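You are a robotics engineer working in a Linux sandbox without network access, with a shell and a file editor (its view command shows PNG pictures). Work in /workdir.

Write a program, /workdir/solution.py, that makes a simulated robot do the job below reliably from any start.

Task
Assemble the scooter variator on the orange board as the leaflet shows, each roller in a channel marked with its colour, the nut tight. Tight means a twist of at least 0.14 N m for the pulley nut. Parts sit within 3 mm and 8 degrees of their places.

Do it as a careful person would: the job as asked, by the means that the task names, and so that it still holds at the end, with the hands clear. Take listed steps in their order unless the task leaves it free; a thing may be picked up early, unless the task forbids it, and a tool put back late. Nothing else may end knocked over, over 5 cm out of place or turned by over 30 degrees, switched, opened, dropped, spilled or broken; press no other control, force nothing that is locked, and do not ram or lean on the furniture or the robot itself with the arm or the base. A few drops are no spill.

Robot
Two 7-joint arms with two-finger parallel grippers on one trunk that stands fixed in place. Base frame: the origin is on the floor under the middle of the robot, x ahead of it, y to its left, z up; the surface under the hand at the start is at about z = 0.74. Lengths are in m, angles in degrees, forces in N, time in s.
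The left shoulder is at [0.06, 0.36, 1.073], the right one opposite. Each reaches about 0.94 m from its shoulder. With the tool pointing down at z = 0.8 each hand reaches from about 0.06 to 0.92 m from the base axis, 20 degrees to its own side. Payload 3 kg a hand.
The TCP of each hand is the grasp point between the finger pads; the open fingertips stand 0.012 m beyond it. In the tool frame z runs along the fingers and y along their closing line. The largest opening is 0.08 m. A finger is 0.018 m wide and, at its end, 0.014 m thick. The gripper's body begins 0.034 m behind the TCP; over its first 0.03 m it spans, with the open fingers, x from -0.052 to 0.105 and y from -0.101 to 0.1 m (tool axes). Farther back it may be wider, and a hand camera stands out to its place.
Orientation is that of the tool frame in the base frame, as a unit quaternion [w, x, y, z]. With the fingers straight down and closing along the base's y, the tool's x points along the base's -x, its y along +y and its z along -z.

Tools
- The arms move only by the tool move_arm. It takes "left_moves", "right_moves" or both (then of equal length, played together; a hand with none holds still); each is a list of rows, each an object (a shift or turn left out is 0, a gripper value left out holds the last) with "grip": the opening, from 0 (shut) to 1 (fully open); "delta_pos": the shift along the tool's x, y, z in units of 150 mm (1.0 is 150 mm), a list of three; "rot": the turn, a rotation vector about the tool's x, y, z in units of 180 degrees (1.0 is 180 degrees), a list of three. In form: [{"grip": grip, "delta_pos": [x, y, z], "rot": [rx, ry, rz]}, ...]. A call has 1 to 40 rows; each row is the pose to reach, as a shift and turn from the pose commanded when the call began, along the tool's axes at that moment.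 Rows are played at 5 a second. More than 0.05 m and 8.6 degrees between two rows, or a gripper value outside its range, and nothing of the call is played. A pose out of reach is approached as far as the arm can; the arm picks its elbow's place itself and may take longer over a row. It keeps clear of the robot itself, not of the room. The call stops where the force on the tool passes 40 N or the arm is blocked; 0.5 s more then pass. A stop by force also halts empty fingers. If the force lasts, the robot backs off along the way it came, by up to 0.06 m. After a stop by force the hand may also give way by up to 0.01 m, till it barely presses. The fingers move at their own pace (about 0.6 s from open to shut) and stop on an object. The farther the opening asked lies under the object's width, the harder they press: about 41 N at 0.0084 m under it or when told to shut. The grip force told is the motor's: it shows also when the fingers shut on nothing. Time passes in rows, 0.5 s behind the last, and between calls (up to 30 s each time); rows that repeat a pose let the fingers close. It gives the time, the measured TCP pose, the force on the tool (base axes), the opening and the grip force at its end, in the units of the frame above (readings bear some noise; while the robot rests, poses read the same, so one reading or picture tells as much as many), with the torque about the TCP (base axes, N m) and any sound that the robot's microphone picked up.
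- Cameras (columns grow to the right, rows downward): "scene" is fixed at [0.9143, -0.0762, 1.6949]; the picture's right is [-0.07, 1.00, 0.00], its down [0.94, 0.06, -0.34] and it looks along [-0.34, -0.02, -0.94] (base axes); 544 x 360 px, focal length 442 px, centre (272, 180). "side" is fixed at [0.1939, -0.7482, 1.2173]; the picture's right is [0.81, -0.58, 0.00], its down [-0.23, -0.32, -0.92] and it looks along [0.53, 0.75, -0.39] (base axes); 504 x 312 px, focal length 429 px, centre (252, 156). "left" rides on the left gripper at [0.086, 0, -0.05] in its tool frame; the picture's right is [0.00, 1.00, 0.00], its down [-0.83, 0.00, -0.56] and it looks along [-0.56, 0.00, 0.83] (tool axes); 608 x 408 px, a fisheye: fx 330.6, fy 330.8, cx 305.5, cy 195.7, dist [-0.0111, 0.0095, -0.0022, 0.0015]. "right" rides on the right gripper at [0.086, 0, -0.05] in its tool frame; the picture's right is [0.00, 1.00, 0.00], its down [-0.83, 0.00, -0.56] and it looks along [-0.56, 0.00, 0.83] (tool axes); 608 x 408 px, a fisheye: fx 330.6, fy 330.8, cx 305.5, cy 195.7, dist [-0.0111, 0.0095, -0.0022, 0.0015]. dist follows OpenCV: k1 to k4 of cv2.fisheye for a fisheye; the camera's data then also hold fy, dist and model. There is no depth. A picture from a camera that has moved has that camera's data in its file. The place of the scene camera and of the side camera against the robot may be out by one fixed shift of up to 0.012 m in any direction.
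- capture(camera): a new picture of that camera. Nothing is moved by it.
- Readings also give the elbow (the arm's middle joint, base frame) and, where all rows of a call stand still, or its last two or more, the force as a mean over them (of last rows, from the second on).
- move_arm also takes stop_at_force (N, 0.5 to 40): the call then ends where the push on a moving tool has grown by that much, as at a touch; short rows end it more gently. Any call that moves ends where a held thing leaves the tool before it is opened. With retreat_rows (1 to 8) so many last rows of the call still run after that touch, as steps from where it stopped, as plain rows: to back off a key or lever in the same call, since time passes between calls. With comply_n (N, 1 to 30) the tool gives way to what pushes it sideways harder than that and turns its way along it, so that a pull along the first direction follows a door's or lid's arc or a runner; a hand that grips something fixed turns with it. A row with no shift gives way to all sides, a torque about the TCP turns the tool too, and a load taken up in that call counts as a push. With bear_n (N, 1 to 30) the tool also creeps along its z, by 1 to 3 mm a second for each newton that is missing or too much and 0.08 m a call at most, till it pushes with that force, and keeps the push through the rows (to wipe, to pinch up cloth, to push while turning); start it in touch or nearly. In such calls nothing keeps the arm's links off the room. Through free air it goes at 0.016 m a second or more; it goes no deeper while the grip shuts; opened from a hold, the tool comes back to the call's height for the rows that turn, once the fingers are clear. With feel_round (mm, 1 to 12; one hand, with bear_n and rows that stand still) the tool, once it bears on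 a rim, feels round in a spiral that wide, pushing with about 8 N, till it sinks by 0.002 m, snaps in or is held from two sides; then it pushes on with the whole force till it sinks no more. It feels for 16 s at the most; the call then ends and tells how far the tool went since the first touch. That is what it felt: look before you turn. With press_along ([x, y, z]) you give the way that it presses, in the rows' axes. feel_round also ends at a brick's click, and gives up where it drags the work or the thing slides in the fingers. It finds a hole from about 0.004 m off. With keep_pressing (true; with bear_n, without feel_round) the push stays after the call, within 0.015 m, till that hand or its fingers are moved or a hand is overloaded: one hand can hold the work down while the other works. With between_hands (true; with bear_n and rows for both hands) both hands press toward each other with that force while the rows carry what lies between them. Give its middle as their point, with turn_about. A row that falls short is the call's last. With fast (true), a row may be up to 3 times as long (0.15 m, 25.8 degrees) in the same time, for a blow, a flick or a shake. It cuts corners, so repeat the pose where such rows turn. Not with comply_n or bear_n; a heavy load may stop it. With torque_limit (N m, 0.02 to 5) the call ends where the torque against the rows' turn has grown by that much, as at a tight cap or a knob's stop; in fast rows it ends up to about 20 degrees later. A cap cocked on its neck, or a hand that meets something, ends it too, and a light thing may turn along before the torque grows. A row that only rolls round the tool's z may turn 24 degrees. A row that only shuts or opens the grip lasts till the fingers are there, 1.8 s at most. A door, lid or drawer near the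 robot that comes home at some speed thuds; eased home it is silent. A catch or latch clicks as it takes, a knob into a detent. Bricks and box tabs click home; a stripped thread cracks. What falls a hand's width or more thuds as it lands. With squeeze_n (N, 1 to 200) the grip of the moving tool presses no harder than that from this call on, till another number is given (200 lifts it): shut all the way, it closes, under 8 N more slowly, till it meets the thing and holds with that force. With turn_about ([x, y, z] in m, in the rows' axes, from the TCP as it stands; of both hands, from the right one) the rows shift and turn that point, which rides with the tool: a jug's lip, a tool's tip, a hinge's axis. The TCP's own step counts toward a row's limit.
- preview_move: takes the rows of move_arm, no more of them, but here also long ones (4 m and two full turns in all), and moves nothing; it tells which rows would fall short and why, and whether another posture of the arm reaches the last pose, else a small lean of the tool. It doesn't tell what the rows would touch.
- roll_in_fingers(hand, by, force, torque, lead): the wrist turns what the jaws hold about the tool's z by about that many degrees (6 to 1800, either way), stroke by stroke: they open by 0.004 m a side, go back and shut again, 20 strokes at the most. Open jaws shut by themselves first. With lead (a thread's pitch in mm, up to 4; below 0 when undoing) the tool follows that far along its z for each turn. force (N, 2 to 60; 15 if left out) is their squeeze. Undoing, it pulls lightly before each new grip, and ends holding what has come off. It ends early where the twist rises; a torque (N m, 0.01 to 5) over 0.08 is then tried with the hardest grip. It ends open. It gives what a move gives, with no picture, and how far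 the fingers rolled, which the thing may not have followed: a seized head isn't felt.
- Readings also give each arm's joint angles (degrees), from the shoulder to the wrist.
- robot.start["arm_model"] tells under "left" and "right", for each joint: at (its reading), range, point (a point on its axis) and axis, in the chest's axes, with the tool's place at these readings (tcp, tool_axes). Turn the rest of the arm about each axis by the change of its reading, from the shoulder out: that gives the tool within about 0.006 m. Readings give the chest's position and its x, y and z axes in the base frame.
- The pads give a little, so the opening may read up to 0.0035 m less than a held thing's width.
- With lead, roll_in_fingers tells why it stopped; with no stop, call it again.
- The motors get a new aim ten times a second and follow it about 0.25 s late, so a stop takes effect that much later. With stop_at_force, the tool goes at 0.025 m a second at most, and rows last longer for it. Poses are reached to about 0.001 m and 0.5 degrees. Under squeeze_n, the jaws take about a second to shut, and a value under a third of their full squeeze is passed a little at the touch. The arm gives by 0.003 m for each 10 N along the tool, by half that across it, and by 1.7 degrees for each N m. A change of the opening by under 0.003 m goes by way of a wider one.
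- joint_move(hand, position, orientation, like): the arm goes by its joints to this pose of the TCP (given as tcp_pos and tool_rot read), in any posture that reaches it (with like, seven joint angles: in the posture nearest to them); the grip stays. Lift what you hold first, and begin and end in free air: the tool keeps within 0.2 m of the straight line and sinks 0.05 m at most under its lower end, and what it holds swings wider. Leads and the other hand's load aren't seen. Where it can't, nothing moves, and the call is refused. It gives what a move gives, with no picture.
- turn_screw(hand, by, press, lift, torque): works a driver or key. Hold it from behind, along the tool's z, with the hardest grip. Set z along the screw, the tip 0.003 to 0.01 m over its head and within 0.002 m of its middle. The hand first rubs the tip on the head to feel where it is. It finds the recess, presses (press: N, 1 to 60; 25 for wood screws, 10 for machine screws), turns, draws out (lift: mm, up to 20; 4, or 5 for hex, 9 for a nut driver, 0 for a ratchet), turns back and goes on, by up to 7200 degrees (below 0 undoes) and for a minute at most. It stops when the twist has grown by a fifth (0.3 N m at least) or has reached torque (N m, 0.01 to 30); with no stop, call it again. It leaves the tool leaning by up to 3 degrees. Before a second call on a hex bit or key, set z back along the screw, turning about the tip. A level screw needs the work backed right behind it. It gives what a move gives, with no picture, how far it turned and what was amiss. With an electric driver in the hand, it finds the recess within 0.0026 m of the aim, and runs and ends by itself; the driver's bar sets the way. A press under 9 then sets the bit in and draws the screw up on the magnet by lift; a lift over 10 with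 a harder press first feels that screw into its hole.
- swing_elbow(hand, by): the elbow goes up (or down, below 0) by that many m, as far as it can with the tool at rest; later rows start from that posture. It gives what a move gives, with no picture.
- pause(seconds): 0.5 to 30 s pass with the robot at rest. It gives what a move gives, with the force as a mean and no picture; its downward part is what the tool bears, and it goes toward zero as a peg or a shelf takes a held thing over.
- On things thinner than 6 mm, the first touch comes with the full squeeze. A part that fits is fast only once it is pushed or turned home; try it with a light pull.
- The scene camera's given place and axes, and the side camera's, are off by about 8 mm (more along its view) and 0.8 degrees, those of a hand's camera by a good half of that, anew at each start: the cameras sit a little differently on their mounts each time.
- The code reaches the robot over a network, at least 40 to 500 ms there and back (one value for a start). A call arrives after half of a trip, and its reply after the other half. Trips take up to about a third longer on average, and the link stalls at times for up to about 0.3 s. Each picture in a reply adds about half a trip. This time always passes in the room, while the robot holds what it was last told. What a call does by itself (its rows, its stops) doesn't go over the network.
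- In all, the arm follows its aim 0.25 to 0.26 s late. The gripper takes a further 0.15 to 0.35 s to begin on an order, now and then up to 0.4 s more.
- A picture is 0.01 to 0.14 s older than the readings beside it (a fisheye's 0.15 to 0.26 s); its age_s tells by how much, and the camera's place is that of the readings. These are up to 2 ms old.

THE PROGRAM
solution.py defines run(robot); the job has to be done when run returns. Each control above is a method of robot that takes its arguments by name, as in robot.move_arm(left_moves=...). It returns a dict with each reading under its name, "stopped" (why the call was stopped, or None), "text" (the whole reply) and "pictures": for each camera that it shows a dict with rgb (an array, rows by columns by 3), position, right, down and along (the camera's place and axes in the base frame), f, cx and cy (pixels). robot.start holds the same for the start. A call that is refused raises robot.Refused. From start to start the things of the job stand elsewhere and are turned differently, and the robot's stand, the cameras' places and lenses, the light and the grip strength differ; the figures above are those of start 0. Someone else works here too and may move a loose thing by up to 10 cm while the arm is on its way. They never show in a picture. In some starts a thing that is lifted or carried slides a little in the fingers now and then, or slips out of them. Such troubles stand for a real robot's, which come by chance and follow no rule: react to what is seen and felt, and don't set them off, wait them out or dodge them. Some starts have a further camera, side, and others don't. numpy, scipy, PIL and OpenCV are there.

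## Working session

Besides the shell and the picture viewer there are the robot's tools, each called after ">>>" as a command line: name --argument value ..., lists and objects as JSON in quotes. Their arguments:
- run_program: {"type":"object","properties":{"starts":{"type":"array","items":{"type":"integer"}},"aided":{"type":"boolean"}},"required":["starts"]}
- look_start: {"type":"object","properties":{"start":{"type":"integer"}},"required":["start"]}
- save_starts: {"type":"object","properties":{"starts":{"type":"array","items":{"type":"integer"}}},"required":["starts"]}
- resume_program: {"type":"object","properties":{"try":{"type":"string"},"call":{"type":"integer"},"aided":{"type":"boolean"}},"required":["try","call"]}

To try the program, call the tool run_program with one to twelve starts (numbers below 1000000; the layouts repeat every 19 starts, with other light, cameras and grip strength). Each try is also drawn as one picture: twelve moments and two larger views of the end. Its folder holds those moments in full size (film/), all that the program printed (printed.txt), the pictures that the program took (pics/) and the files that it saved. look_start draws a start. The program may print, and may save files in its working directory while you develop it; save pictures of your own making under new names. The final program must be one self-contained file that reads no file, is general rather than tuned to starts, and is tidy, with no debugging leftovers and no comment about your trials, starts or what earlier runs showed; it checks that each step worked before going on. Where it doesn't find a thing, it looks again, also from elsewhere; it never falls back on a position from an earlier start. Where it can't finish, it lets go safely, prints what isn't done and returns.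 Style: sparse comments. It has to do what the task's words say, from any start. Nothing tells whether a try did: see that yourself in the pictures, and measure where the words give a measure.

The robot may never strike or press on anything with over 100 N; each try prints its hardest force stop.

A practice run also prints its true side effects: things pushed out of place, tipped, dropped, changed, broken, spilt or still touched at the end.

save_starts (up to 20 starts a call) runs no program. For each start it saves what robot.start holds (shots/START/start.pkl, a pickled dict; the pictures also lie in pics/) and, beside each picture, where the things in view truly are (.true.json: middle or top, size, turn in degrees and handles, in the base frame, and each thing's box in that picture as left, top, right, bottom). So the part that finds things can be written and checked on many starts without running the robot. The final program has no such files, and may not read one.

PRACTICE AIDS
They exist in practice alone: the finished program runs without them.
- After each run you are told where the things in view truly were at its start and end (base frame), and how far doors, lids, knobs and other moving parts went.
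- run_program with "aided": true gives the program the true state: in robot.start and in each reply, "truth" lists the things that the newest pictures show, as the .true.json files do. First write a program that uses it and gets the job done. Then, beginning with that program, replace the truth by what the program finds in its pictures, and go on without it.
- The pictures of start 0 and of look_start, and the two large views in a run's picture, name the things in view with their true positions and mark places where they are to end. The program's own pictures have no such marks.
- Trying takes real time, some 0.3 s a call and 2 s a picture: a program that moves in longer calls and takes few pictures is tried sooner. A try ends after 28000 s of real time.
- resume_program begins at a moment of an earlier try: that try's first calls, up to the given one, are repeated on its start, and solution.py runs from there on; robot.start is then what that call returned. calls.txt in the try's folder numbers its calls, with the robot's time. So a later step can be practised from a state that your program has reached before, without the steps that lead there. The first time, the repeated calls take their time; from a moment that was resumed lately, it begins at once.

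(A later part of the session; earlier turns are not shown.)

```bash
cd /workdir/dev; cat src/5_*.py src/6_*.py src/7_*.py
```

```text
# ---------------------------------------------------------------- parts

FINGERTIP = 12 * MM
ALL_ROUND = range(0, 360, 15)
FLIP = turn(X, 180)


class Hold:
    """A family of grips: the lines along which the fingers close, the points that they close on,
    and how far (mm) the fingertips may reach past those points, best first. In a tight corner
    the fingers may close at a slant to those lines, and so turn the part square."""

    def __init__(self, lines, width, depths, seats=True, points=((0, 0, 0),), sideways=(0,), slant=8):
        self.lines, self.width, self.depths, self.seats = np.array(lines), width * MM, depths, seats
        self.points, self.sideways, self.slant = np.array(points) * MM, sideways, slant

    def grips(self, shape):
        for closing in self.lines:
            toward = -Z if abs(closing[2]) < 0.5 else unit(np.cross(closing, Y))
            base = np.c_[np.cross(closing, toward), closing, toward]
            for tilt, point, (rank, depth), side in product(range(0, 360, 10), self.points, enumerate(self.depths), self.sideways):
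                R = base @ turn(Y, tilt)
                tool = frame(R, point - R @ (side * MM, 0, FINGERTIP - depth * MM))
                x, y, z = apply(inverse(tool), shape.sparse_cloud).T
                width = 2 * np.abs(y[(np.abs(x) < 10 * MM) & (z < FINGERTIP + MM)]).max()
                if width < self.width + 7 * MM and z.min() > -28 * MM:
                    yield tool, width, 0.3 * rank + abs(side) / 5, self.seats


def across(yaws):
    return [turn(Z, yaw) @ X for yaw in yaws]


class Kind:
    """A sort of part. It rests on one of its faces, given by their normals; a round part also on its side."""

    def __init__(self, name, shape, yaws, holds, faces, wanted, drop, flips=True, steepest=35, within=(0.5, 0.5, 1.2),
                 tints=("plain",)):
        self.name, self.shape, self.holds, self.drop, self.steepest = name, shape, holds, drop * MM, steepest
        self.faces, self.wanted, self.within = np.array(faces), np.array(wanted), within
        self.tints = tints
        self.round = yaws is ALL_ROUND
        turns = [turn(Z, yaw) for yaw in (range(0, 360, 5) if self.round else yaws)]
        self.symmetries = np.array([frame(R @ F) for R in turns for F in ([EYE, FLIP] if flips else [EYE])])

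    @cached_property
    def grips(self):
        """Tool poses in the part's frame, with the width held, a cost, and whether the grip serves to seat it."""
        return [np.array(column) for column in zip(*(grip for hold in self.holds for grip in hold.grips(self.shape)))]

    def like(self, pose, model):
        """The same pose, described as nearly like the model as the part's symmetry allows."""
        options = pose @ self.symmetries
        return options[np.einsum("nij,ij->n", options[:, :3, :3], model[:3, :3]).argmax()]

    def tidy(self, pose):
        """Describes a round part that lies on its side with its x level."""
        axis = pose[:3, 2]
        if not self.round or abs(axis[2]) > 0.9:
            return pose
        x = unit(np.cross(Z, axis))
        return frame(np.c_[x, np.cross(axis, x), axis], pose[:3, 3])


ENDS = [Z, -Z]
RIM = across(range(0, 360, 5))
ROLLER_HOLDS = [Hold(ENDS, 18, (-6,)), Hold(ENDS, 18, (3, -2, -6), seats=False, sideways=(0, -7, 7)),
                Hold(across(ALL_ROUND), 23, (5, 7, 3.5), seats=False, sideways=(0, -5, 5))]
YELLOW_ROLLER, BLUE_ROLLER = (Kind(f"{colour} roller", ROLLER, ALL_ROUND, ROLLER_HOLDS, ENDS + RIM, RIM,
                                   drop=9.6, within=(1, 0.3, 1.2), tints=(colour,))
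                              for colour in ("yellow", "blue"))
DRIVE_SLEEVE = Kind("drive sleeve", SLEEVE, ALL_ROUND,
                    [Hold(across(ALL_ROUND), 24, (5, 8), points=[(0, 0, 16), (0, 0, -16)]),
                     Hold(across(ALL_ROUND), 24, (5, 8), seats=False), Hold(ENDS, 44, (5, 8, 3), seats=False)],
                    ENDS + RIM, ENDS + RIM, drop=48, steepest=65, tints=("plain", "orange"))
SLIDE_GUIDE = Kind("slide guide", GUIDE, [0],
                   [Hold([Y, -Y], 14.4, (4.5, 3, 1.5), sideways=(0, -4, 4, -7, 7)),
                    Hold([*EYE, *-EYE], 14.4, (4.5, 3, 1.5, -1), seats=False, sideways=(0, -3, 3, -6, 6), slant=42)],
                   ENDS + across(range(0, 360, 90)), ENDS, drop=3, steepest=25, within=(0.8, 0.3, 1.2))
RAMP_PLATE = Kind("ramp plate", PLATE, THIRDS, [Hold(across(ALL_ROUND), 29.4, (3.5, 2, 0.5), points=[(0, 0, 8)])],
                  [-Z], [-Z], drop=5, flips=False, tints=("plain", "yellow", "orange"))
THICK_WASHER = Kind("washer", WASHER, ALL_ROUND, [Hold(across(ALL_ROUND), 28.8, (4, 2.5, 0.7))], ENDS, ENDS, drop=9)
PULLEY_NUT = Kind("nut", NUT, range(0, 360, 60),
                  [Hold(across(SIXTHS), 19, (3.5, 2)), Hold(ENDS, 10.8, (4, 2), seats=False),
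                   Hold(across(SIXTHS), 19, (3.5, 2), seats=False, sideways=(-4, 4))],
                  ENDS + across(SIXTHS), ENDS, drop=4, steepest=2.5)
KINDS = RAMP_PLATE, YELLOW_ROLLER, BLUE_ROLLER, SLIDE_GUIDE, DRIVE_SLEEVE, THICK_WASHER, PULLEY_NUT


class Part(Body):
    def __init__(self, kind, pose):
        super().__init__(kind.shape, pose)
        self.kind = kind


class Seat:
    """Where a part belongs, in the pulley's frame."""

    def __init__(self, kind, pose):
        self.kind, self.pose, self.filled = kind, pose, False


def on_pulley(yaw, radius, height, R=EYE):
    return frame(turn(Z, yaw)) @ frame(R, (radius * MM, 0, height * MM))


def make_seats(channels):
    """The seats, grouped in the order of the leaflet's steps. The yellow channels are listed first."""
    lying = turn(X, 90)
    rollers = [[Seat(kind, on_pulley(yaw, 31.3, 61.5, lying)) for yaw in yaws]
               for kind, yaws in ((YELLOW_ROLLER, channels[:3]), (BLUE_ROLLER, channels[3:]))]
    return rollers + [[Seat(DRIVE_SLEEVE, on_pulley(0, 0, 51))],
                      [Seat(SLIDE_GUIDE, on_pulley(yaw, 51.6, 79)) for yaw in THIRDS],
                      [Seat(RAMP_PLATE, on_pulley(0, 0, 73.3))],
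                      [Seat(THICK_WASHER, on_pulley(0, 0, 87.8))],
                      [Seat(PULLEY_NUT, on_pulley(0, 0, 94.7))]]


# ---------------------------------------------------------------- finding

LIKELY, CERTAIN = 0.45, 0.58


@lru_cache(maxsize=None)
def orientations(kind, tilted):
    """The ways in which a part can lie flat, or if tilted, all its ways to lie."""
    step = min(np.degrees(3 * MM / kind.shape.radius), 15) * (1.5 if tilted else 1)
    faces = kind.faces
    if tilted:
        slopes = np.arange(step, 20 if kind is RAMP_PLATE else 180, step)
        faces = [turn(Z, yaw) @ turn(X, slope) @ -Z
                 for slope in slopes for yaw in np.arange(0, 360, step / np.sin(np.radians(slope)))]
    kept, alike = [], kind.symmetries[:, :3, :3]
    known = np.zeros((0, 9))
    for face, yaw in product(faces, np.arange(0, 360, step)):
        R = turn(Z, yaw) @ (FLIP if face[2] > 0.999 else swing(face, -Z))
        if not kept or (known @ R.ravel()).max() < 1 + 2 * np.cos(np.radians(0.7 * step)):
            kept.append(R)
            known = np.vstack([known, (R @ alike).reshape(-1, 9)])
    return [frame(R, (0, 0, -(kind.shape.sparse_cloud @ R[2]).min())) for R in kept]


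def identify(kind, place, views, others, tilted=False, heights=None):
    """The best fit of a part of that kind near the place, with its underside at one of the heights."""
    if heights is None:
        heights = TABLE + MM * np.array((0, 5, 10) if tilted else (0, 12, 21) if len(kind.faces) < 3 else (0, 12))
    poses = [shifted(pose, (*place[:2], heights[0])) for pose in orientations(kind, tilted)]
    shifts = level_shifts(0.024 if kind is DRIVE_SLEEVE else 0.015, 1.5 * MM, heights - heights[0])
    starts = scan(kind.shape, poses, shifts, views, others)
    return best_fit(kind.shape, starts, views, others, widths=(8, 6) * (kind is RAMP_PLATE) + (4, 2.5, 1.5, 1.5))


def has_colour(kind, pose, views, others):
    points = apply(pose, kind.shape.sparse_cloud * 0.85)
    colours = np.vstack([view.colours(points)[view.sees(points, others)] for view in views] + [np.ones(3)])
    red, green, blue = (colours / (colours.sum(1, keepdims=True) + 1)).T
    shares = {"orange": 0.2, "blue": np.mean(blue > red + 0.08), "yellow": np.mean((green > blue + 0.17) & (green > 0.355)),
              "plain": np.mean((np.abs(blue - red) < 0.3) & (blue < red + 0.08)) / 2}
    return max(shares, key=shares.get) in kind.tints


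def rests_on(support, shape, pose):
    core = apply(pose, shape.sparse_cloud * 0.75)
    sunk = np.mean(core[:, 2] < support.under(core, 1) - 3 * MM)
    return sunk < 0.1 and support.room(apply(pose, shape.sparse_cloud), 3) < 5 * MM


def cuts_into(part, pulley, bodies):
    """Whether the part would take up room that the pulley's drum or the bodies fill."""
    points = apply(part.pose, part.shape.cloud[::7])
    x, y, z = apply(inverse(pulley), points).T / MM
    r, off_channel = np.hypot(x, y), np.radians(np.degrees(np.arctan2(y, x)) % 60 - 30)
    floor = np.where(r * np.abs(np.sin(off_channel)) < 11.5, np.interp(r, (36, 62), (50, 70)), 60)
    within = (15 < r) & (r < 64) & (z < floor - 1.5)
    for body in bodies:
        local = apply(inverse(body.pose), points)
        for solid in set(body.shape.solids) - {DRUM}:
            within |= solid.blocks(local, local + 1e-6, -1.2 * MM)
    return within.mean() > 0.06


def recognise(place, views, others, kinds, support=None, **options):
    """The part that fits best near the place, and how well it fits."""
    best, found, fits = Fit(np.eye(4)), None, {}
    for kind in kinds if views else ():
        if kind.shape not in fits:
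            fits[kind.shape] = identify(kind, place, views, others, **options)
        fit = fits[kind.shape]
        if (fit.evidence > best.evidence and fit.count > 50 and has_colour(kind, fit.pose, views, others)
                and (support is None or rests_on(support, kind.shape, fit.pose))):
            best, found = fit, Part(kind, kind.tidy(fit.pose))
    return found, best.quality


def covers(parts, place):
    clouds = [apply(part.pose, part.shape.sparse_cloud) for part in parts]
    return any(np.linalg.norm(cloud[:, :2] - place[:2], axis=1).min() < 7 * MM for cloud in clouds)


def sort_channels(pulley, views):
    """The bearings of the channels, from the yellowest mark to the bluest."""
    marks = np.array([(pulley @ frame(turn(Z, yaw)) @ MARK)[:3, 3] for yaw in SIXTHS])
    blueness = []
    for view in views:
        colours = view.colours(marks)
        hidden = ~view.sees(marks + 0.5 * MM * Z, [Body(PULLEY, pulley)])
        blueness.append(np.ma.array((colours[:, 2] - colours[:, 0]) / (colours.sum(1) + 30), mask=hidden))
    return np.array(SIXTHS)[np.argsort(np.ma.median(np.ma.array(blueness), 0).filled(0))]


def find_board(views, others):
    sheet = Sheet(*WORKSPACE, 4 * MM)
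    layers = []
    for view in views:
        uv, seen = sheet.pixels(view, BOARD_TOP, others)
        image = view.sample(uv).astype(np.float32)
        layers.append(np.ma.array((image[..., 0] - image[..., 1]) / (image.sum(2) + 30), mask=seen == 0))
    orange = np.ma.median(np.ma.array(layers), 0).filled(0).astype(np.float32)
    found = []
    for yaw in range(-24, 25, 3):
        u, v = (grid(*[np.arange(-90, 91) * sheet.step / MM] * 2, [0]) @ turn(Z, yaw)).T[:2].reshape(2, 181, 181)
        outside = np.maximum(np.abs(u) - BOARD_CORNERS[0][0], np.abs(v) - BOARD_CORNERS[0][1])
        match = cv2.filter2D(orange, -1, (-np.sign(outside) * (np.abs(outside) < 20)).astype(np.float32))
        found += [(score, frame(turn(Z, yaw), (*xy, BOARD_TOP))) for xy, score in sheet.peaks(match, 0.1, 1)]
    start = max(found, key=lambda item: item[0])[1]
    return refine(BOARD, start, views, others, widths=(8, 5, 3, 2), spread=np.array([0.01, 0.01, 1e-4, 1e-4, 1e-4, 0.1]))


def find_leaflet(views, board, others):
    poses = [board @ frame(turn(Z, yaw) @ turn(Y, 30.3), (0.165, y, TABLE - BOARD_TOP))
             for y in span(-0.11, 0.11, 0.01) for yaw in (-3, 0, 3)]
    starts = scan(LEAFLET, poses, grid(span(-0.03, 0.03, 2 * MM), span(-4 * MM, 4 * MM, 2 * MM), [0]), views, others, keep=5)
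    spread = np.array([0.01, 0.01, 1e-4, 1e-4, 0.003, 0.1])
    fit = best_fit(LEAFLET, starts, views, others, widths=(6, 4, 2.5, 1.5), spread=spread)
    return fit.pose if fit.quality > 0.4 else None


def spot(views, terrain, known, board, area, count):
    """The places where something small and unknown stands out in most views; the clearest, near the board, first."""
    sheet = Sheet(*area, 2 * MM)
    points = grid(sheet.xs, sheet.ys, [BOARD_TOP + 3 * MM])
    neutral = (np.indices(sheet.shape).sum(0) % 2 * 255).astype(np.uint8)[..., None]
    total, weights = 0, 5
    for view in views:
        uv, seen = sheet.pixels(view, points[0, 2], known)
        image = view.sample(uv, cv2.GaussianBlur(view.rgb, (0, 0), 0.7))
        usual = cv2.medianBlur(np.where(seen[..., None], image, neutral), 31).astype(np.float32)
        change = np.log(image + np.float32(15)) - np.log(usual + 15)
        light = change.mean(2)
        contrast = np.hypot(np.linalg.norm(change - light[..., None], axis=2), 0.4 * light)
        rays = view.eye - points
        for height in (0.05, 0.065, 0.085, 0.11):
            passing = points + rays * height / rays[:, 2:]
            seen *= (terrain.under(passing, 1) < passing[:, 2] - 0.012).reshape(sheet.shape)
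        weight = seen / np.linalg.norm(rays, axis=1).reshape(sheet.shape) ** 4
        total += weight * np.sqrt(cv2.GaussianBlur(np.minimum(contrast, 0.6) * seen, (0, 0), 2.5))
        weights += weight
    prior = np.interp(terrain.under(points, 1) - TABLE, (0.025, 0.03, 0.065, 0.07), (1, 0.6, 0.6, 0))
    prior *= np.interp(off_board(board, points), (0.08, 0.22), (1, 0.5))
    salience = (total / weights * prior.reshape(sheet.shape)).astype(np.float32)
    return [np.append(xy, points[0, 2]) for xy, _ in sheet.peaks(salience, 0.01, count)]


# ---------------------------------------------------------------- planning

SLACK = 6 * MM
APPROACHES = ((14 * MM, 4, 0.0), (9 * MM, 2, 0.8), (4.5 * MM, 1, 2.5))


class Plan:
    """A grip on a part: the tool's pose in the part's frame, the width held, and the opening on the way there.
    A grip in a tight corner also has the line of the part along which the fingers end up, and the hand's room."""

    def __init__(self, cost, arm, part, grip, width, opening, closing=None, room=None):
        self.cost, self.arm, self.part, self.grip = cost, arm, part, grip
        self.width, self.opening, self.room = width, opening, room
        self.closing = grip[:3, 1] if closing is None else closing


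def pickups(arm, part, terrain, seating):
    """The grips that the arm can reach without touching anything, with their costs, the plainest first."""
    grips, widths, costs, seats = part.kind.grips
    tools = part.pose @ grips
    costs = costs + arm.strain(tools) + 4 * np.abs(tools[:, 2, 1])
    if distance(arm.aim, part.pose) < 0.09:
        costs += np.minimum(np.linalg.norm(tools[:, :3, :3] - arm.aim[:3, :3], axis=(1, 2)) * 3, 1.5)
    costs[(lean(tools) > 58) | (np.abs(tools[:, 2, 1]) > 0.6) | (seating & ~seats)] = np.inf
    costs[arm.headroom(tools, terrain) < 0] = np.inf
    for k in np.argsort(costs)[:np.isfinite(costs).sum()]:
        if terrain.clearance(tools[k], widths[k] + APPROACHES[-1][0], 1) > 0.6 * MM:
            extra, penalty = next((extra, penalty) for extra, margin, penalty in APPROACHES
                                  if terrain.clearance(tools[k], widths[k] + extra, margin) > 0.6 * MM)
            yield costs[k], penalty, grips[k], widths[k], widths[k] + extra


def release_height(tool, width, terrain):
    """How far over the tool's pose the fingers have room to open."""
    return max(0, 0.5 * MM - min(terrain.clearance(tool, gap, 1) for gap in (width, width + SLACK)))


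def delivery(arm, kind, grip, width, pulley, seats, terrain, spare=0.0):
    """The best way to a seat with that grip: its cost, the part's pose in the seat, and the seat."""
    best = np.inf, None, None
    for seat in seats:
        goals = seat.pose @ kind.symmetries
        tools = pulley @ goals @ grip
        costs = arm.strain(tools) + np.abs(arm.twist(tools)) / 300
        costs[lean(goals @ grip) > kind.steepest] = np.inf
        for k in np.argsort(costs):
            if costs[k] >= best[0]:
                break
            lift = release_height(tools[k], width, terrain)
            if lift < kind.drop - spare and costs[k] + lift / 0.006 < best[0]:
                best = costs[k] + lift / 0.006, goals[k], seat
    return best


def seating_plan(arm, part, terrain, pulley, seats):
    best, known = None, {}
    for cost, penalty, grip, width, opening in pickups(arm, part, terrain, seating=True):
        if best and cost >= best.cost - min(found[0] for found in known.values()) + 1:
            break
        key = np.round(np.append(grip[2], np.hypot(*grip[:2, 3])) if part.kind.round else grip, 4) + 0.0
        if key.tobytes() not in known:
            known[key.tobytes()] = delivery(arm, part.kind, grip, width, pulley, seats, terrain, spare=1.1 * MM)
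        more, _, seat = known[key.tobytes()]
        if seat and (not best or cost + penalty + more < best.cost):
            best = Plan(cost + penalty + more, arm, part, grip, width, opening)
    return best


def free_spot(terrain, near):
    """A level place with room for the hand all round, in easy reach of both arms."""
    spots = grid(span(0.42, 0.66, 0.02), span(-0.3, 0.3, 0.02), [0])
    spots[:, 2] = terrain.under(spots, 1)
    level = terrain.under(spots, 30) - np.min([terrain.under(spots + by, 1) for by in level_shifts(0.03, 0.03)], 0) < MM
    crowded = sum(terrain.under(spots, reach) > spots[:, 2] + height for reach, height in ((60, 0.002), (100, 0.03), (135, 0.03)))
    return spots[np.argmin(np.linalg.norm(spots - near, axis=1) + crowded + 10 * ~level)]


def set_down(arm, kind, grip, width, spot, terrain):
    """The best way to put a part down with that grip: its cost, and the part's pose at the release."""
    tools = np.array([frame(arm.twisted(spot, twist)[:3, :3] @ turn(Y, tilt), spot)
                      for twist in range(-90, 91, 45) for tilt in range(-30, 56, 5)])
    goals = tools @ inverse(grip)
    below = -goals[:, 2, :3]
    askew, unwanted = (np.degrees(np.arccos(np.clip((below @ faces.T).max(1), -1, 1))) for faces in (kind.faces, kind.wanted))
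    costs = arm.strain(tools) / 2 + askew / 10 + 8 * (unwanted > askew + 1)
    costs[(askew > (8 if kind.round or kind is RAMP_PLATE else 30)) | (arm.headroom(tools, terrain) < 0)] = np.inf
    for k in np.argsort(costs)[:np.isfinite(costs).sum()]:
        goal = frame(goals[k, :3, :3], spot)
        goal = shifted(goal, (spot[2] + 0.5 * MM - apply(goal, kind.shape.sparse_cloud)[:, 2].min()) * Z)
        lift = release_height(goal @ grip, width, terrain)
        if lift < 2 * MM:
            return costs[k], shifted(goal, lift * Z)
    return np.inf, None


def staging_plan(arm, part, terrain):
    """For a part that no grip would take to its seat: a way to a free spot, the right way up if it can be."""
    best, spot = None, free_spot(terrain, part.place)
    for cost, penalty, grip, width, opening in islice(pickups(arm, part, terrain, seating=False), 400):
        if best and cost >= best.cost:
            break
        more, goal = set_down(arm, part.kind, grip, width, spot, terrain)
        if goal is not None and (not best or cost + penalty + more < best.cost):
            best = Plan(cost + penalty + more, arm, part, grip, width, opening)
    return best


def slanted_grips(arm, part, hold, genes, terrain, space):
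    """Genes give the lean, the yaw, the side and the depth of grips. Returns their costs, how far they are from
    being possible, the hand's room, the tool's poses, the openings, and the lines that the fingers end up on."""
    R = (Rotation.from_rotvec(genes[:, :3] * (1, 1, 0)) * Rotation.from_rotvec(genes[:, :3] * Z)).as_matrix() @ DOWN
    side, depth = (np.interp(g, (-1, 1), (min(mm), max(mm))) for g, mm in zip(genes.T[3:], (hold.sideways, hold.depths)))
    point = apply(part.pose, hold.points[0])
    tools = np.tile(np.eye(4), (len(R), 1, 1))
    tools[:, :3, :3] = R
    tools[:, :3, 3] = point - R[..., 0] * side[:, None] * MM - R[..., 2] * (FINGERTIP - depth[:, None] * MM)
    closing = R[..., 1] @ part.pose[:3, :3]
    lines = hold.lines[(closing @ hold.lines.T).argmax(1)]
    slant, roll = angle(closing, lines), np.abs(R[:, 2, 1])
    openings = 2 * np.abs((part.shape.sparse_cloud[::2] - hold.points[0]) @ closing.T).max(0) + 7 * MM
    flaws = np.maximum(slant - hold.slant, 0) / 500 + np.maximum(roll - 0.38, 0) / 5 + 0.03 * np.isinf(arm.strain(tools))
    flaws += np.maximum(-arm.headroom(tools, terrain), 0) / 4
    hopeful = np.argsort(flaws)[:2500]
    for gaps in (openings[hopeful, None, None], hold.width):
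        tips = (PADS + np.sign(PADS * Y) * gaps / 2) @ R[hopeful].transpose(0, 2, 1) + tools[hopeful, None, :3, 3]
        flaws[hopeful] += np.maximum((terrain.under(tips, 1) - tips[..., 2]).max(1) + MM, 0)
    rooms = np.full(len(R), -0.1)
    rooms[hopeful] = space.room(apply(tool, NEAR_HAND) for tool in tools[hopeful])
    costs = 5 * flaws / MM - np.interp(rooms / MM, (-100, 4, 9), (-200, 8, 13)) - depth / 4 + np.abs(side) / 6
    return costs + (slant / 20) ** 2 + (roll / 0.25) ** 2, flaws, rooms, tools, openings, lines


def corner_plan(arm, part, terrain):
    """For a part in a tight corner: breeds grips of any yaw and lean toward the one that leaves the hand most room."""
    space, dice, plans = Space(terrain, part.place), np.random.default_rng(len(arm.failures)), []
    for hold in [hold for hold in part.kind.holds if not hold.seats] or part.kind.holds:
        genes = dice.uniform(-1, 1, (15000, 5)) * (0.75, 0.75, np.pi, 1, 1)
        costs, brood = slanted_grips(arm, part, hold, genes, terrain, space)[0], 1
        for generation, kept in enumerate((120, 100, 70, 50, 30, 20, 12, 8, 5, 3)):
            best = costs.reshape(-1, brood).argmin(1) + np.arange(0, len(costs), brood)
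            brood = 600 // kept
            changes = dice.normal(0, 0.78 ** generation, (kept, brood, 5)) * (0.1, 0.1, 0.15, 0.7, 0.7)
            changes[:, 0] = 0
            genes = (genes[best[np.argsort(costs[best])[:kept]], None] + changes).reshape(-1, 5)
            costs, *facts = slanted_grips(arm, part, hold, genes, terrain, space)
        flaw, room, tool, opening, closing = (fact[costs.argmin()] for fact in facts)
        if flaw < 0.3 * MM:
            plans.append(Plan(costs.min(), arm, part, inverse(part.pose) @ tool, hold.width, opening, closing, room))
    return min(plans, key=lambda plan: plan.cost, default=None)


def route(arm, target, gap, terrain):
    """A way to the target that rises no higher than it must; a load stays low for as long as it can."""
    poses = arm.sweep(arm.aim, target)
    if arm.load:
        low = min(arm.aim[2, 3], target[2, 3])
        poses[1:-1] = [shifted(pose, (low - pose[2, 3]) * Z) for pose in poses[1:-1]]
    heights = np.array([pose[2, 3] + max(0, 0.012 - terrain.clearance(pose, gap, 12, arm.load), -arm.headroom(pose, terrain))
                        for pose in poses])
    heights[1:] = np.maximum(heights[1:], heights[:-1])
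    heights[:-1] = np.maximum(heights[1:], heights[:-1])
    heights = np.minimum(np.maximum.accumulate(heights), np.maximum.accumulate(heights[::-1])[::-1])
    return [shifted(pose, (z - pose[2, 3]) * Z) for pose, z in zip(poses, heights)] + [target]


def viewpoint(arm, place, terrain, earlier=(), reach=0.17, near=None, twists=range(-135, 136, 15), tilts=(-25, -12, 0, 15, 30)):
    """A tool pose from which the camera sees the place, from another side than the earlier eyes did."""
    sight = arm.mount[:3, :3] @ turn(X, -18 if arm.load and arm.load.kind is RAMP_PLATE else 0) @ Z
    inward = unit((arm.shoulder - place) * (1, 1, 0))
    tools = np.array([shifted(T, inward * back - T[:3, :3] @ (arm.mount[:3, 3] + sight * reach * farther))
                      for twist, tilt in product(twists, tilts) for T in [arm.twisted(place, twist) @ frame(turn(Y, tilt))]
                      for farther, back in product((1, 1.3, 1.7), (0, 0.04, 0.08))])
    cameras = tools @ arm.mount
    eyes = cameras[:, :3, 3]
    seen = np.einsum("nij,ni->nj", cameras[:, :3, :3], place - eyes)
    costs = arm.strain(tools) + np.linalg.norm(seen, axis=1) / reach * 3 + angle(place - eyes, tools[:, :3, :3] @ sight) / 15
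    costs += np.abs(arm.twist(tools) - arm.twist(arm.aim if near is None else near)) / 90
    costs[np.abs(np.degrees(np.arctan2(seen[:, 1], seen[:, 2])) - 7) > 19] = np.inf
    costs[arm.headroom(tools, terrain) < 0] = np.inf
    for eye in earlier:
        costs += np.maximum(40 - angle(eyes - place, eye - place), 0) / 6
    for k in np.argsort(costs)[:np.isfinite(costs).sum()]:
        if terrain.clearance(tools[k], OPEN, 12, arm.load) > 0.012 and not terrain.shades(place, eyes[k]):
            return tools[k]
    raise Trouble("there is no clear view of the place")
```

```bash
cd /workdir/dev; cat src/8_*.py
```

```text
# ---------------------------------------------------------------- the bench

# The camera's x, y and z and the hand's tilt, for the left arm; the second and third pair serve for stereo.
SURVEY = ((0.42, 0.10, 1.05, 20), (0.42, 0.36, 1.05, 20), (0.66, 0.42, 1.10, 10), (0.66, 0.34, 1.10, 10),
          (0.58, 0.14, 1.09, -10), (0.58, 0.06, 1.09, -10), (0.62, 0.10, 1.05, 20))
SURVEY_SHIFTS = 0, 0.03, -0.03, 0.06, 0.015, -0.015, 0.045
# The wrist's twist and the hand's tilt.
CALIBRATION = ((-120, 20), (-45, -22), (45, 25), (120, -10), (100, 20), (15, -22), (-60, 22), (-105, -12),
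               (-15, 28), (60, -20), (120, 8), (0, 0), (-120, 0), (-45, -22), (45, 25))
TALLEST_PART = TABLE + 0.058
# Parts that show a level circle: its radius and its height over the table.
DISCS = ((RAMP_PLATE, 58.5, 19), (RAMP_PLATE, 58.5, 3), (DRIVE_SLEEVE, 10, 56), (DRIVE_SLEEVE, 10, 44),
         (PULLEY_NUT, 7.5, 22.7), (PULLEY_NUT, 7.5, 10.7))


class Lead:
    """A place that may hold a part."""

    def __init__(self, place, promise):
        self.place, self.promise, self.looks = place, promise, 0


class Bench:
    """What stands where, and the ways to find out."""

    def __init__(self, robot):
        self.arms = [Arm(robot, side) for side in ("left", "right")]
        self.ground = self.clutter = np.full(FLOOR_PLAN.shape, TABLE, np.float32)
        self.pulley = self.board = None
        self.loose, self.steps, self.phantoms = [], [], []
        self.surveys = 0
        self.nut_tight = False

    @property
    def seats(self):
        return [seat for step in self.steps for seat in step]

    def missing(self):
        known = self.loose + [arm.load for arm in self.arms if arm.load]
        return Counter(seat.kind for seat in self.seats if not seat.filled) - Counter(part.kind for part in known)

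    def bodies(self, without=None):
        fixed = [Body(shape, pose) for shape, pose in ((PULLEY, self.pulley), (BOARD, self.board)) if pose is not None]
        seated = [Part(seat.kind, self.pulley @ seat.pose) for seat in self.seats if seat.filled]
        return fixed + seated + [part for part in self.loose if part is not without]

    def landscape(self, give):
        """The heights of all but the parts, with the clutter (cloth, mostly) taken as so many mm smaller than it looks."""
        return np.maximum(self.ground, cv2.erode(self.clutter, np.ones((2 * give + 1,) * 2)))

    def terrain(self, without=None, floor=0.0, give=0):
        return Terrain(self.landscape(give), self.bodies(without), floor)

    def support(self):
        """What a loose part may lie on."""
        return Terrain(self.landscape(22), [Body(STAND, self.pulley), Body(BOARD, self.board)] + self.loose)

    def add(self, part):
        """Notes a loose part, and takes its blurred image out of the background."""
        if all(distance(part.pose, body.pose) > (0.012 if body.shape is part.shape else 0.005) for body in self.bodies()):
            self.loose.append(part)
            points = apply(part.pose, part.shape.sparse_cloud)
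            low, high = cells(points.min(0) - 0.02), cells(points.max(0) + 0.02)
            patch = self.clutter[low[0]:high[0], low[1]:high[1]]
            patch[patch < points[:, 2].max() + 0.008] = TABLE

    def distrust(self, part):
        """How much better a fit must be where earlier ones came to nothing."""
        return 0.08 * min(2, sum(covers([phantom], part.place) for phantom in self.phantoms))

    # ---- moving about

    def park(self, arm):
        arm.follow(route(arm, arm.rest, arm.gap, self.terrain(floor=TALLEST_PART)))
        if arm.cramped:
            arm.straighten()

    def travel(self, arm, target, gap=None):
        for other in self.arms:
            if other is not arm and distance(other.pose, other.rest) > 0.03:
                self.park(other)
        if arm.cramped and not arm.load and distance(arm.pose, target) > 0.1:
            self.park(arm)
        floor = TALLEST_PART if not arm.load and np.linalg.norm((target - arm.aim)[:2, 3]) > 0.08 else 0.0
        terrain, widest = self.terrain(floor=floor), max(arm.gap, gap or 0)
        way = route(arm, target, widest, terrain)
        options = dict(gap=gap, step=0.016 if arm.load else 0.045)
        if terrain.room(apply(target, HAND_CLOUD), 10) < 0:
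            arm.go(way[:-1], **options)
            way, options = way[-1:], dict(options, stop_at_force=10)
        arm.go(way, **options)

    def arm_for(self, place):
        """The arm that holds something, or else the nearer one, with a preference for the one at work."""
        return min(self.arms, key=lambda arm: np.linalg.norm(place - arm.shoulder) - 9 * bool(arm.load)
                   - 0.1 * (distance(arm.pose, arm.rest) > 0.03))

    def glance(self, arm, place, earlier=(), **options):
        target = viewpoint(arm, place, self.terrain(floor=TALLEST_PART), earlier, **options)
        self.travel(arm, target, None if arm.load else 0)
        return arm.look()

    def glances(self, place, count, known=(), **options):
        """So many new views of the place from different sides, as far as they can be had."""
        views, arm = [], self.arm_for(place)
        for _ in range(count):
            try:
                views.append(self.glance(arm, place, [view.eye for view in [*known, *views]], **options))
            except Trouble as trouble:
                if trouble.place is not None:
                    raise
        return views

    # ---- the pulley

    @property
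    def hub(self):
        return apply(self.pulley, 0.085 * Z)

    def set_pulley(self, pose):
        """Of the three poses that differ only in the stand, takes the one nearest to the last."""
        if self.pulley is not None:
            pose = min((pose @ frame(turn(Z, yaw)) for yaw in THIRDS), key=lambda p: twist_between(p, self.pulley))
        self.pulley = pose

    def occluders(self, view):
        held = [Body(arm.load.shape, view.tool @ arm.load.pose) for arm in self.arms if arm.load]
        return [body for body in self.bodies() if body.shape is not PULLEY] + held

    def refit_pulley(self, view):
        """Corrects the pulley's pose by this view, and tells whether it showed the pulley where it was."""
        fit = refine(PULLEY, self.pulley, [view], self.occluders(view), widths=(5, 4, 2.5, 1.5, 1.5),
                     spread=np.array([2 * MM] * 3 + [0.01, 0.01, 0.02]))
        if fit.quality < 0.5 or fit.count < 80:
            return False
        self.pulley = fit.pose
        return True

    def find_pulley_again(self):
        riders = [Rider(seat.kind.shape, seat.pose) for seat in self.seats if seat.filled]
        shape = Shape(PULLEY.solids + riders, [PULLEY.edges], PULLEY.barrels)
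        views = []
        for reach in (0.2, 0.28, 0.2, 0.28):
            views.append(self.glance(self.arm_for(self.hub), self.hub, [view.eye for view in views], reach=reach))
            if self.refit_pulley(views[-1]):
                return
            fit = find_pulley(views[-1:], nearby(self.hub, 0.2), shape)
            if fit.quality > LIKELY:
                self.set_pulley(fit.pose)
        raise Trouble("the pulley can't be made out")

    def calibrate(self, arm):
        """Finds how the arm's camera is mounted, from views of the pulley; returns those views."""
        views, poses = [], []
        for twist, tilt in CALIBRATION:
            try:
                view = self.glance(arm, self.hub, reach=0.19, twists=[twist, twist * 0.8], tilts=[tilt, tilt * 0.6])
            except Trouble:
                continue
            fit = find_pulley([view], nearby(self.hub, 0.16))
            if fit.quality < 0.55:
                continue
            self.set_pulley(fit.pose)
            views, poses = views + [view], poses + [self.pulley]
            while len(views) >= 4:
                mount, pulley, error, doubt = calibrate(arm.mount, views, poses)
                if error < 1.3 and doubt < 0.8 * MM:
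                    arm.mount[:], arm.calibrated, self.pulley = mount, True, pulley
                    return views
                if error < 1.3:
                    break
                views, poses = views[1:], poses[1:]
        raise Trouble(f"the {arm.side} camera's views of the pulley don't agree")

    # ---- the loose parts

    def survey(self):
        """Looks over the whole table afresh, each time from a little elsewhere."""
        if self.surveys == len(SURVEY_SHIFTS):
            raise Stuck("not everything was found on the table")
        views, pairs, shift = [], [], SURVEY_SHIFTS[self.surveys]
        self.surveys += 1
        for arm in self.arms:
            for x, y, z, tilt in SURVEY:
                R = attitude(0, tilt)
                self.travel(arm, frame(R, (x - abs(shift), y * arm.sign + shift, z) - R @ arm.mount[:3, 3]), 0)
                views.append(arm.look())
            pairs += [views[-5:-3][::-arm.sign], views[-3:-1][::-arm.sign]]
        if not self.steps:
            fit = find_pulley(views)
            if fit.quality < 0.25:
                raise Trouble("the pulley wasn't found")
            self.pulley = fit.pose
            self.clutter = background(pairs, self.pulley)
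            close = [view for arm in self.arms if not arm.calibrated for view in self.calibrate(arm)]
            if refine(PULLEY, self.pulley, views, widths=(1.5,)).quality < 0.3:
                raise Trouble("the pulley was moved during the survey")
            self.steps = make_seats(sort_channels(self.pulley, views + close))
            views += close
        else:
            self.find_pulley_again()
        self.board = find_board(views, [Body(PULLEY, self.pulley)]).pose
        leaflet = find_leaflet(views, self.board, [Body(PULLEY, self.pulley)])
        self.ground, self.clutter = fixtures(self.board, leaflet), background(pairs, self.pulley, leaflet)
        self.search(views, WORKSPACE, 40 + 10 * self.surveys)

    def close_views(self, place, views, fresh):
        """Two close views of the place from different sides; new ones are taken if need be, and kept in views."""
        near = [view for view in clearest(views, place, 8, self.bodies()) if np.linalg.norm(view.eye - place) < 0.225]
        known = near[:1] + [view for view in near[1:] if angle(view.eye - place, near[0].eye - place) > 25][:1]
        taken = self.glances(place, 2 if fresh else 2 - len(known), known)
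        views += taken
        return (known + taken)[-2:] if len(known + taken) > 1 else clearest(views, place, 2, self.bodies())

    def still_there(self, part, views):
        others = self.bodies(without=part)
        views = [view for view in clearest(views, part.place, 2, others) if np.linalg.norm(view.eye - part.place) < 0.4]
        fit = refine(part.shape, part.pose, views, others, widths=(2.5, 1.5), spread=LOOSE / 10)
        return fit.count < 40 or fit.quality > 0.38

    def leads(self, views, area, count):
        """Places in the area that may hold a part, each with how well one fits there in these views."""
        others, support = self.bodies(), self.support()
        places = [(place, [kind], 0.38) for kind, radius, height in DISCS if kind in self.missing()
                  for place in find_discs(views, radius * MM, TABLE + height * MM, 4, area)]
        places += [(place, KINDS[1:], 0.48) for place in apply(self.board, HOLDERS)]
        spots = spot(views, self.terrain(), [Body(PULLEY, self.pulley)], self.board, area, count)
        places += [(place, KINDS[1:], 0.34 + 0.14 * 0.94 ** rank) for rank, place in enumerate(spots)]
        leads, likely = [], list(self.loose)
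        for place, kinds, promise in places:
            free = np.linalg.norm((place - self.hub)[:2]) > 0.065 and support.under(place, 1) < TALLEST_PART
            if free and inside(area, place) and not covers(likely, place):
                part, quality = recognise(place, clearest(views, place, 2, others), others, kinds, support)
                leads.append(Lead(part.place if quality > LIKELY else place, max(quality, promise)))
                likely += [part] * bool(quality > CERTAIN)
        return leads

    def search(self, views, area, count):
        """Looks closely at whatever stands out in the area, the likeliest first, till no part is missing."""
        self.loose = [part for part in self.loose if not inside(area, part.place) or self.still_there(part, views)]
        leads = self.leads(views, area, count) if self.missing() else []
        for _ in range(count):
            leads, missing = [lead for lead in leads if not covers(self.loose, lead.place)], self.missing()
            if not leads or not missing:
                break
            lead = max(leads, key=lambda lead: (min(lead.promise, 0.55), -lead.place[1]))
            options = lead.place, self.close_views(lead.place, views, fresh=lead.looks > 0), self.bodies()
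            part, quality = recognise(*options, KINDS if RAMP_PLATE in missing else KINDS[1:], self.support())
            if lead.looks and quality < CERTAIN:
                tilted = recognise(*options, list(missing), self.support(), tilted=True)
                part, quality = max((part, quality), tilted, key=lambda guess: guess[1])
            if part and quality > (0.5 if lead.looks and part.kind in missing else CERTAIN) + self.distrust(part):
                self.add(part)
            lead.promise, lead.looks = (max(quality, 0.3) + min(lead.promise, CERTAIN)) / 2 - 0.02, lead.looks + 1
            if lead.looks == 2:
                leads.remove(lead)

    def look_around(self, place, seats):
        """Finds out what has changed round the place."""
        kind, middle = seats[0].kind, np.array([*place[:2], BOARD_TOP])
        apart = np.linalg.norm((middle - self.hub)[:2])
        if apart < 0.2:
            self.find_pulley_again()
        over_pulley = self.inspect(seats) if apart < 0.11 and kind in self.missing() else []
        if not over_pulley or kind in self.missing():
            views = self.glances(middle, 3, reach=0.27)
            if views:
                self.search(views, nearby(middle, 0.14), 10)
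        self.search_pulley(kind, over_pulley)

    # ---- the seats

    def is_seated(self, seat, views):
        kind, pose, others = seat.kind, self.pulley @ seat.pose, self.bodies()
        starts = [pose @ frame(turn(Z, yaw)) for yaw in (range(0, 60, 10) if kind is PULLEY_NUT else [0])]
        fit = best_fit(kind.shape, starts, views, others, widths=(3, 2, 1.5), spread=np.array([MM] * 3 + [0.03] * 3))
        return (fit.quality > (0.56 if len(views) == 1 else 0.5) and fit.count > 18 * len(views)
                and distance(fit.pose, pose) < 2.2 * MM and has_colour(kind, fit.pose, views, others)
                and (kind is not PULLEY_NUT or self.nut_tight))

    def inspect(self, seats):
        """Sees whether a missing part is in one of the seats; returns the views of the pulley."""
        views = self.glances(self.hub, 3, tilts=(15, 30))
        for seat in seats:
            if not seat.filled and seat.kind in self.missing() and views:
                seat.filled = self.is_seated(seat, views)
        return views

    def search_pulley(self, kind, views):
        """Looks for a missing part that has come to lie on the pulley."""
        if not views or kind not in self.missing():
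            return
        heights = self.pulley[2, 3] + MM * np.array((76, 83, 90, 100) if self.steps[4][0].filled else (51, 58, 65, 72))
        places = [place for place in self.hub + level_shifts(0.05, 0.025) if np.linalg.norm(place - self.hub) < 0.06]
        others, best, needed = self.bodies(), (None, 0), LIKELY if kind.shape is ROLLER else CERTAIN
        for place, tilted in product(places, (False, True)):
            part, quality = recognise(place, views, others, [kind], tilted=tilted, heights=heights)
            if quality > best[1] and quality > needed + self.distrust(part) and not cuts_into(part, self.pulley, others):
                best = part, quality
        if best[0]:
            self.add(best[0])
```

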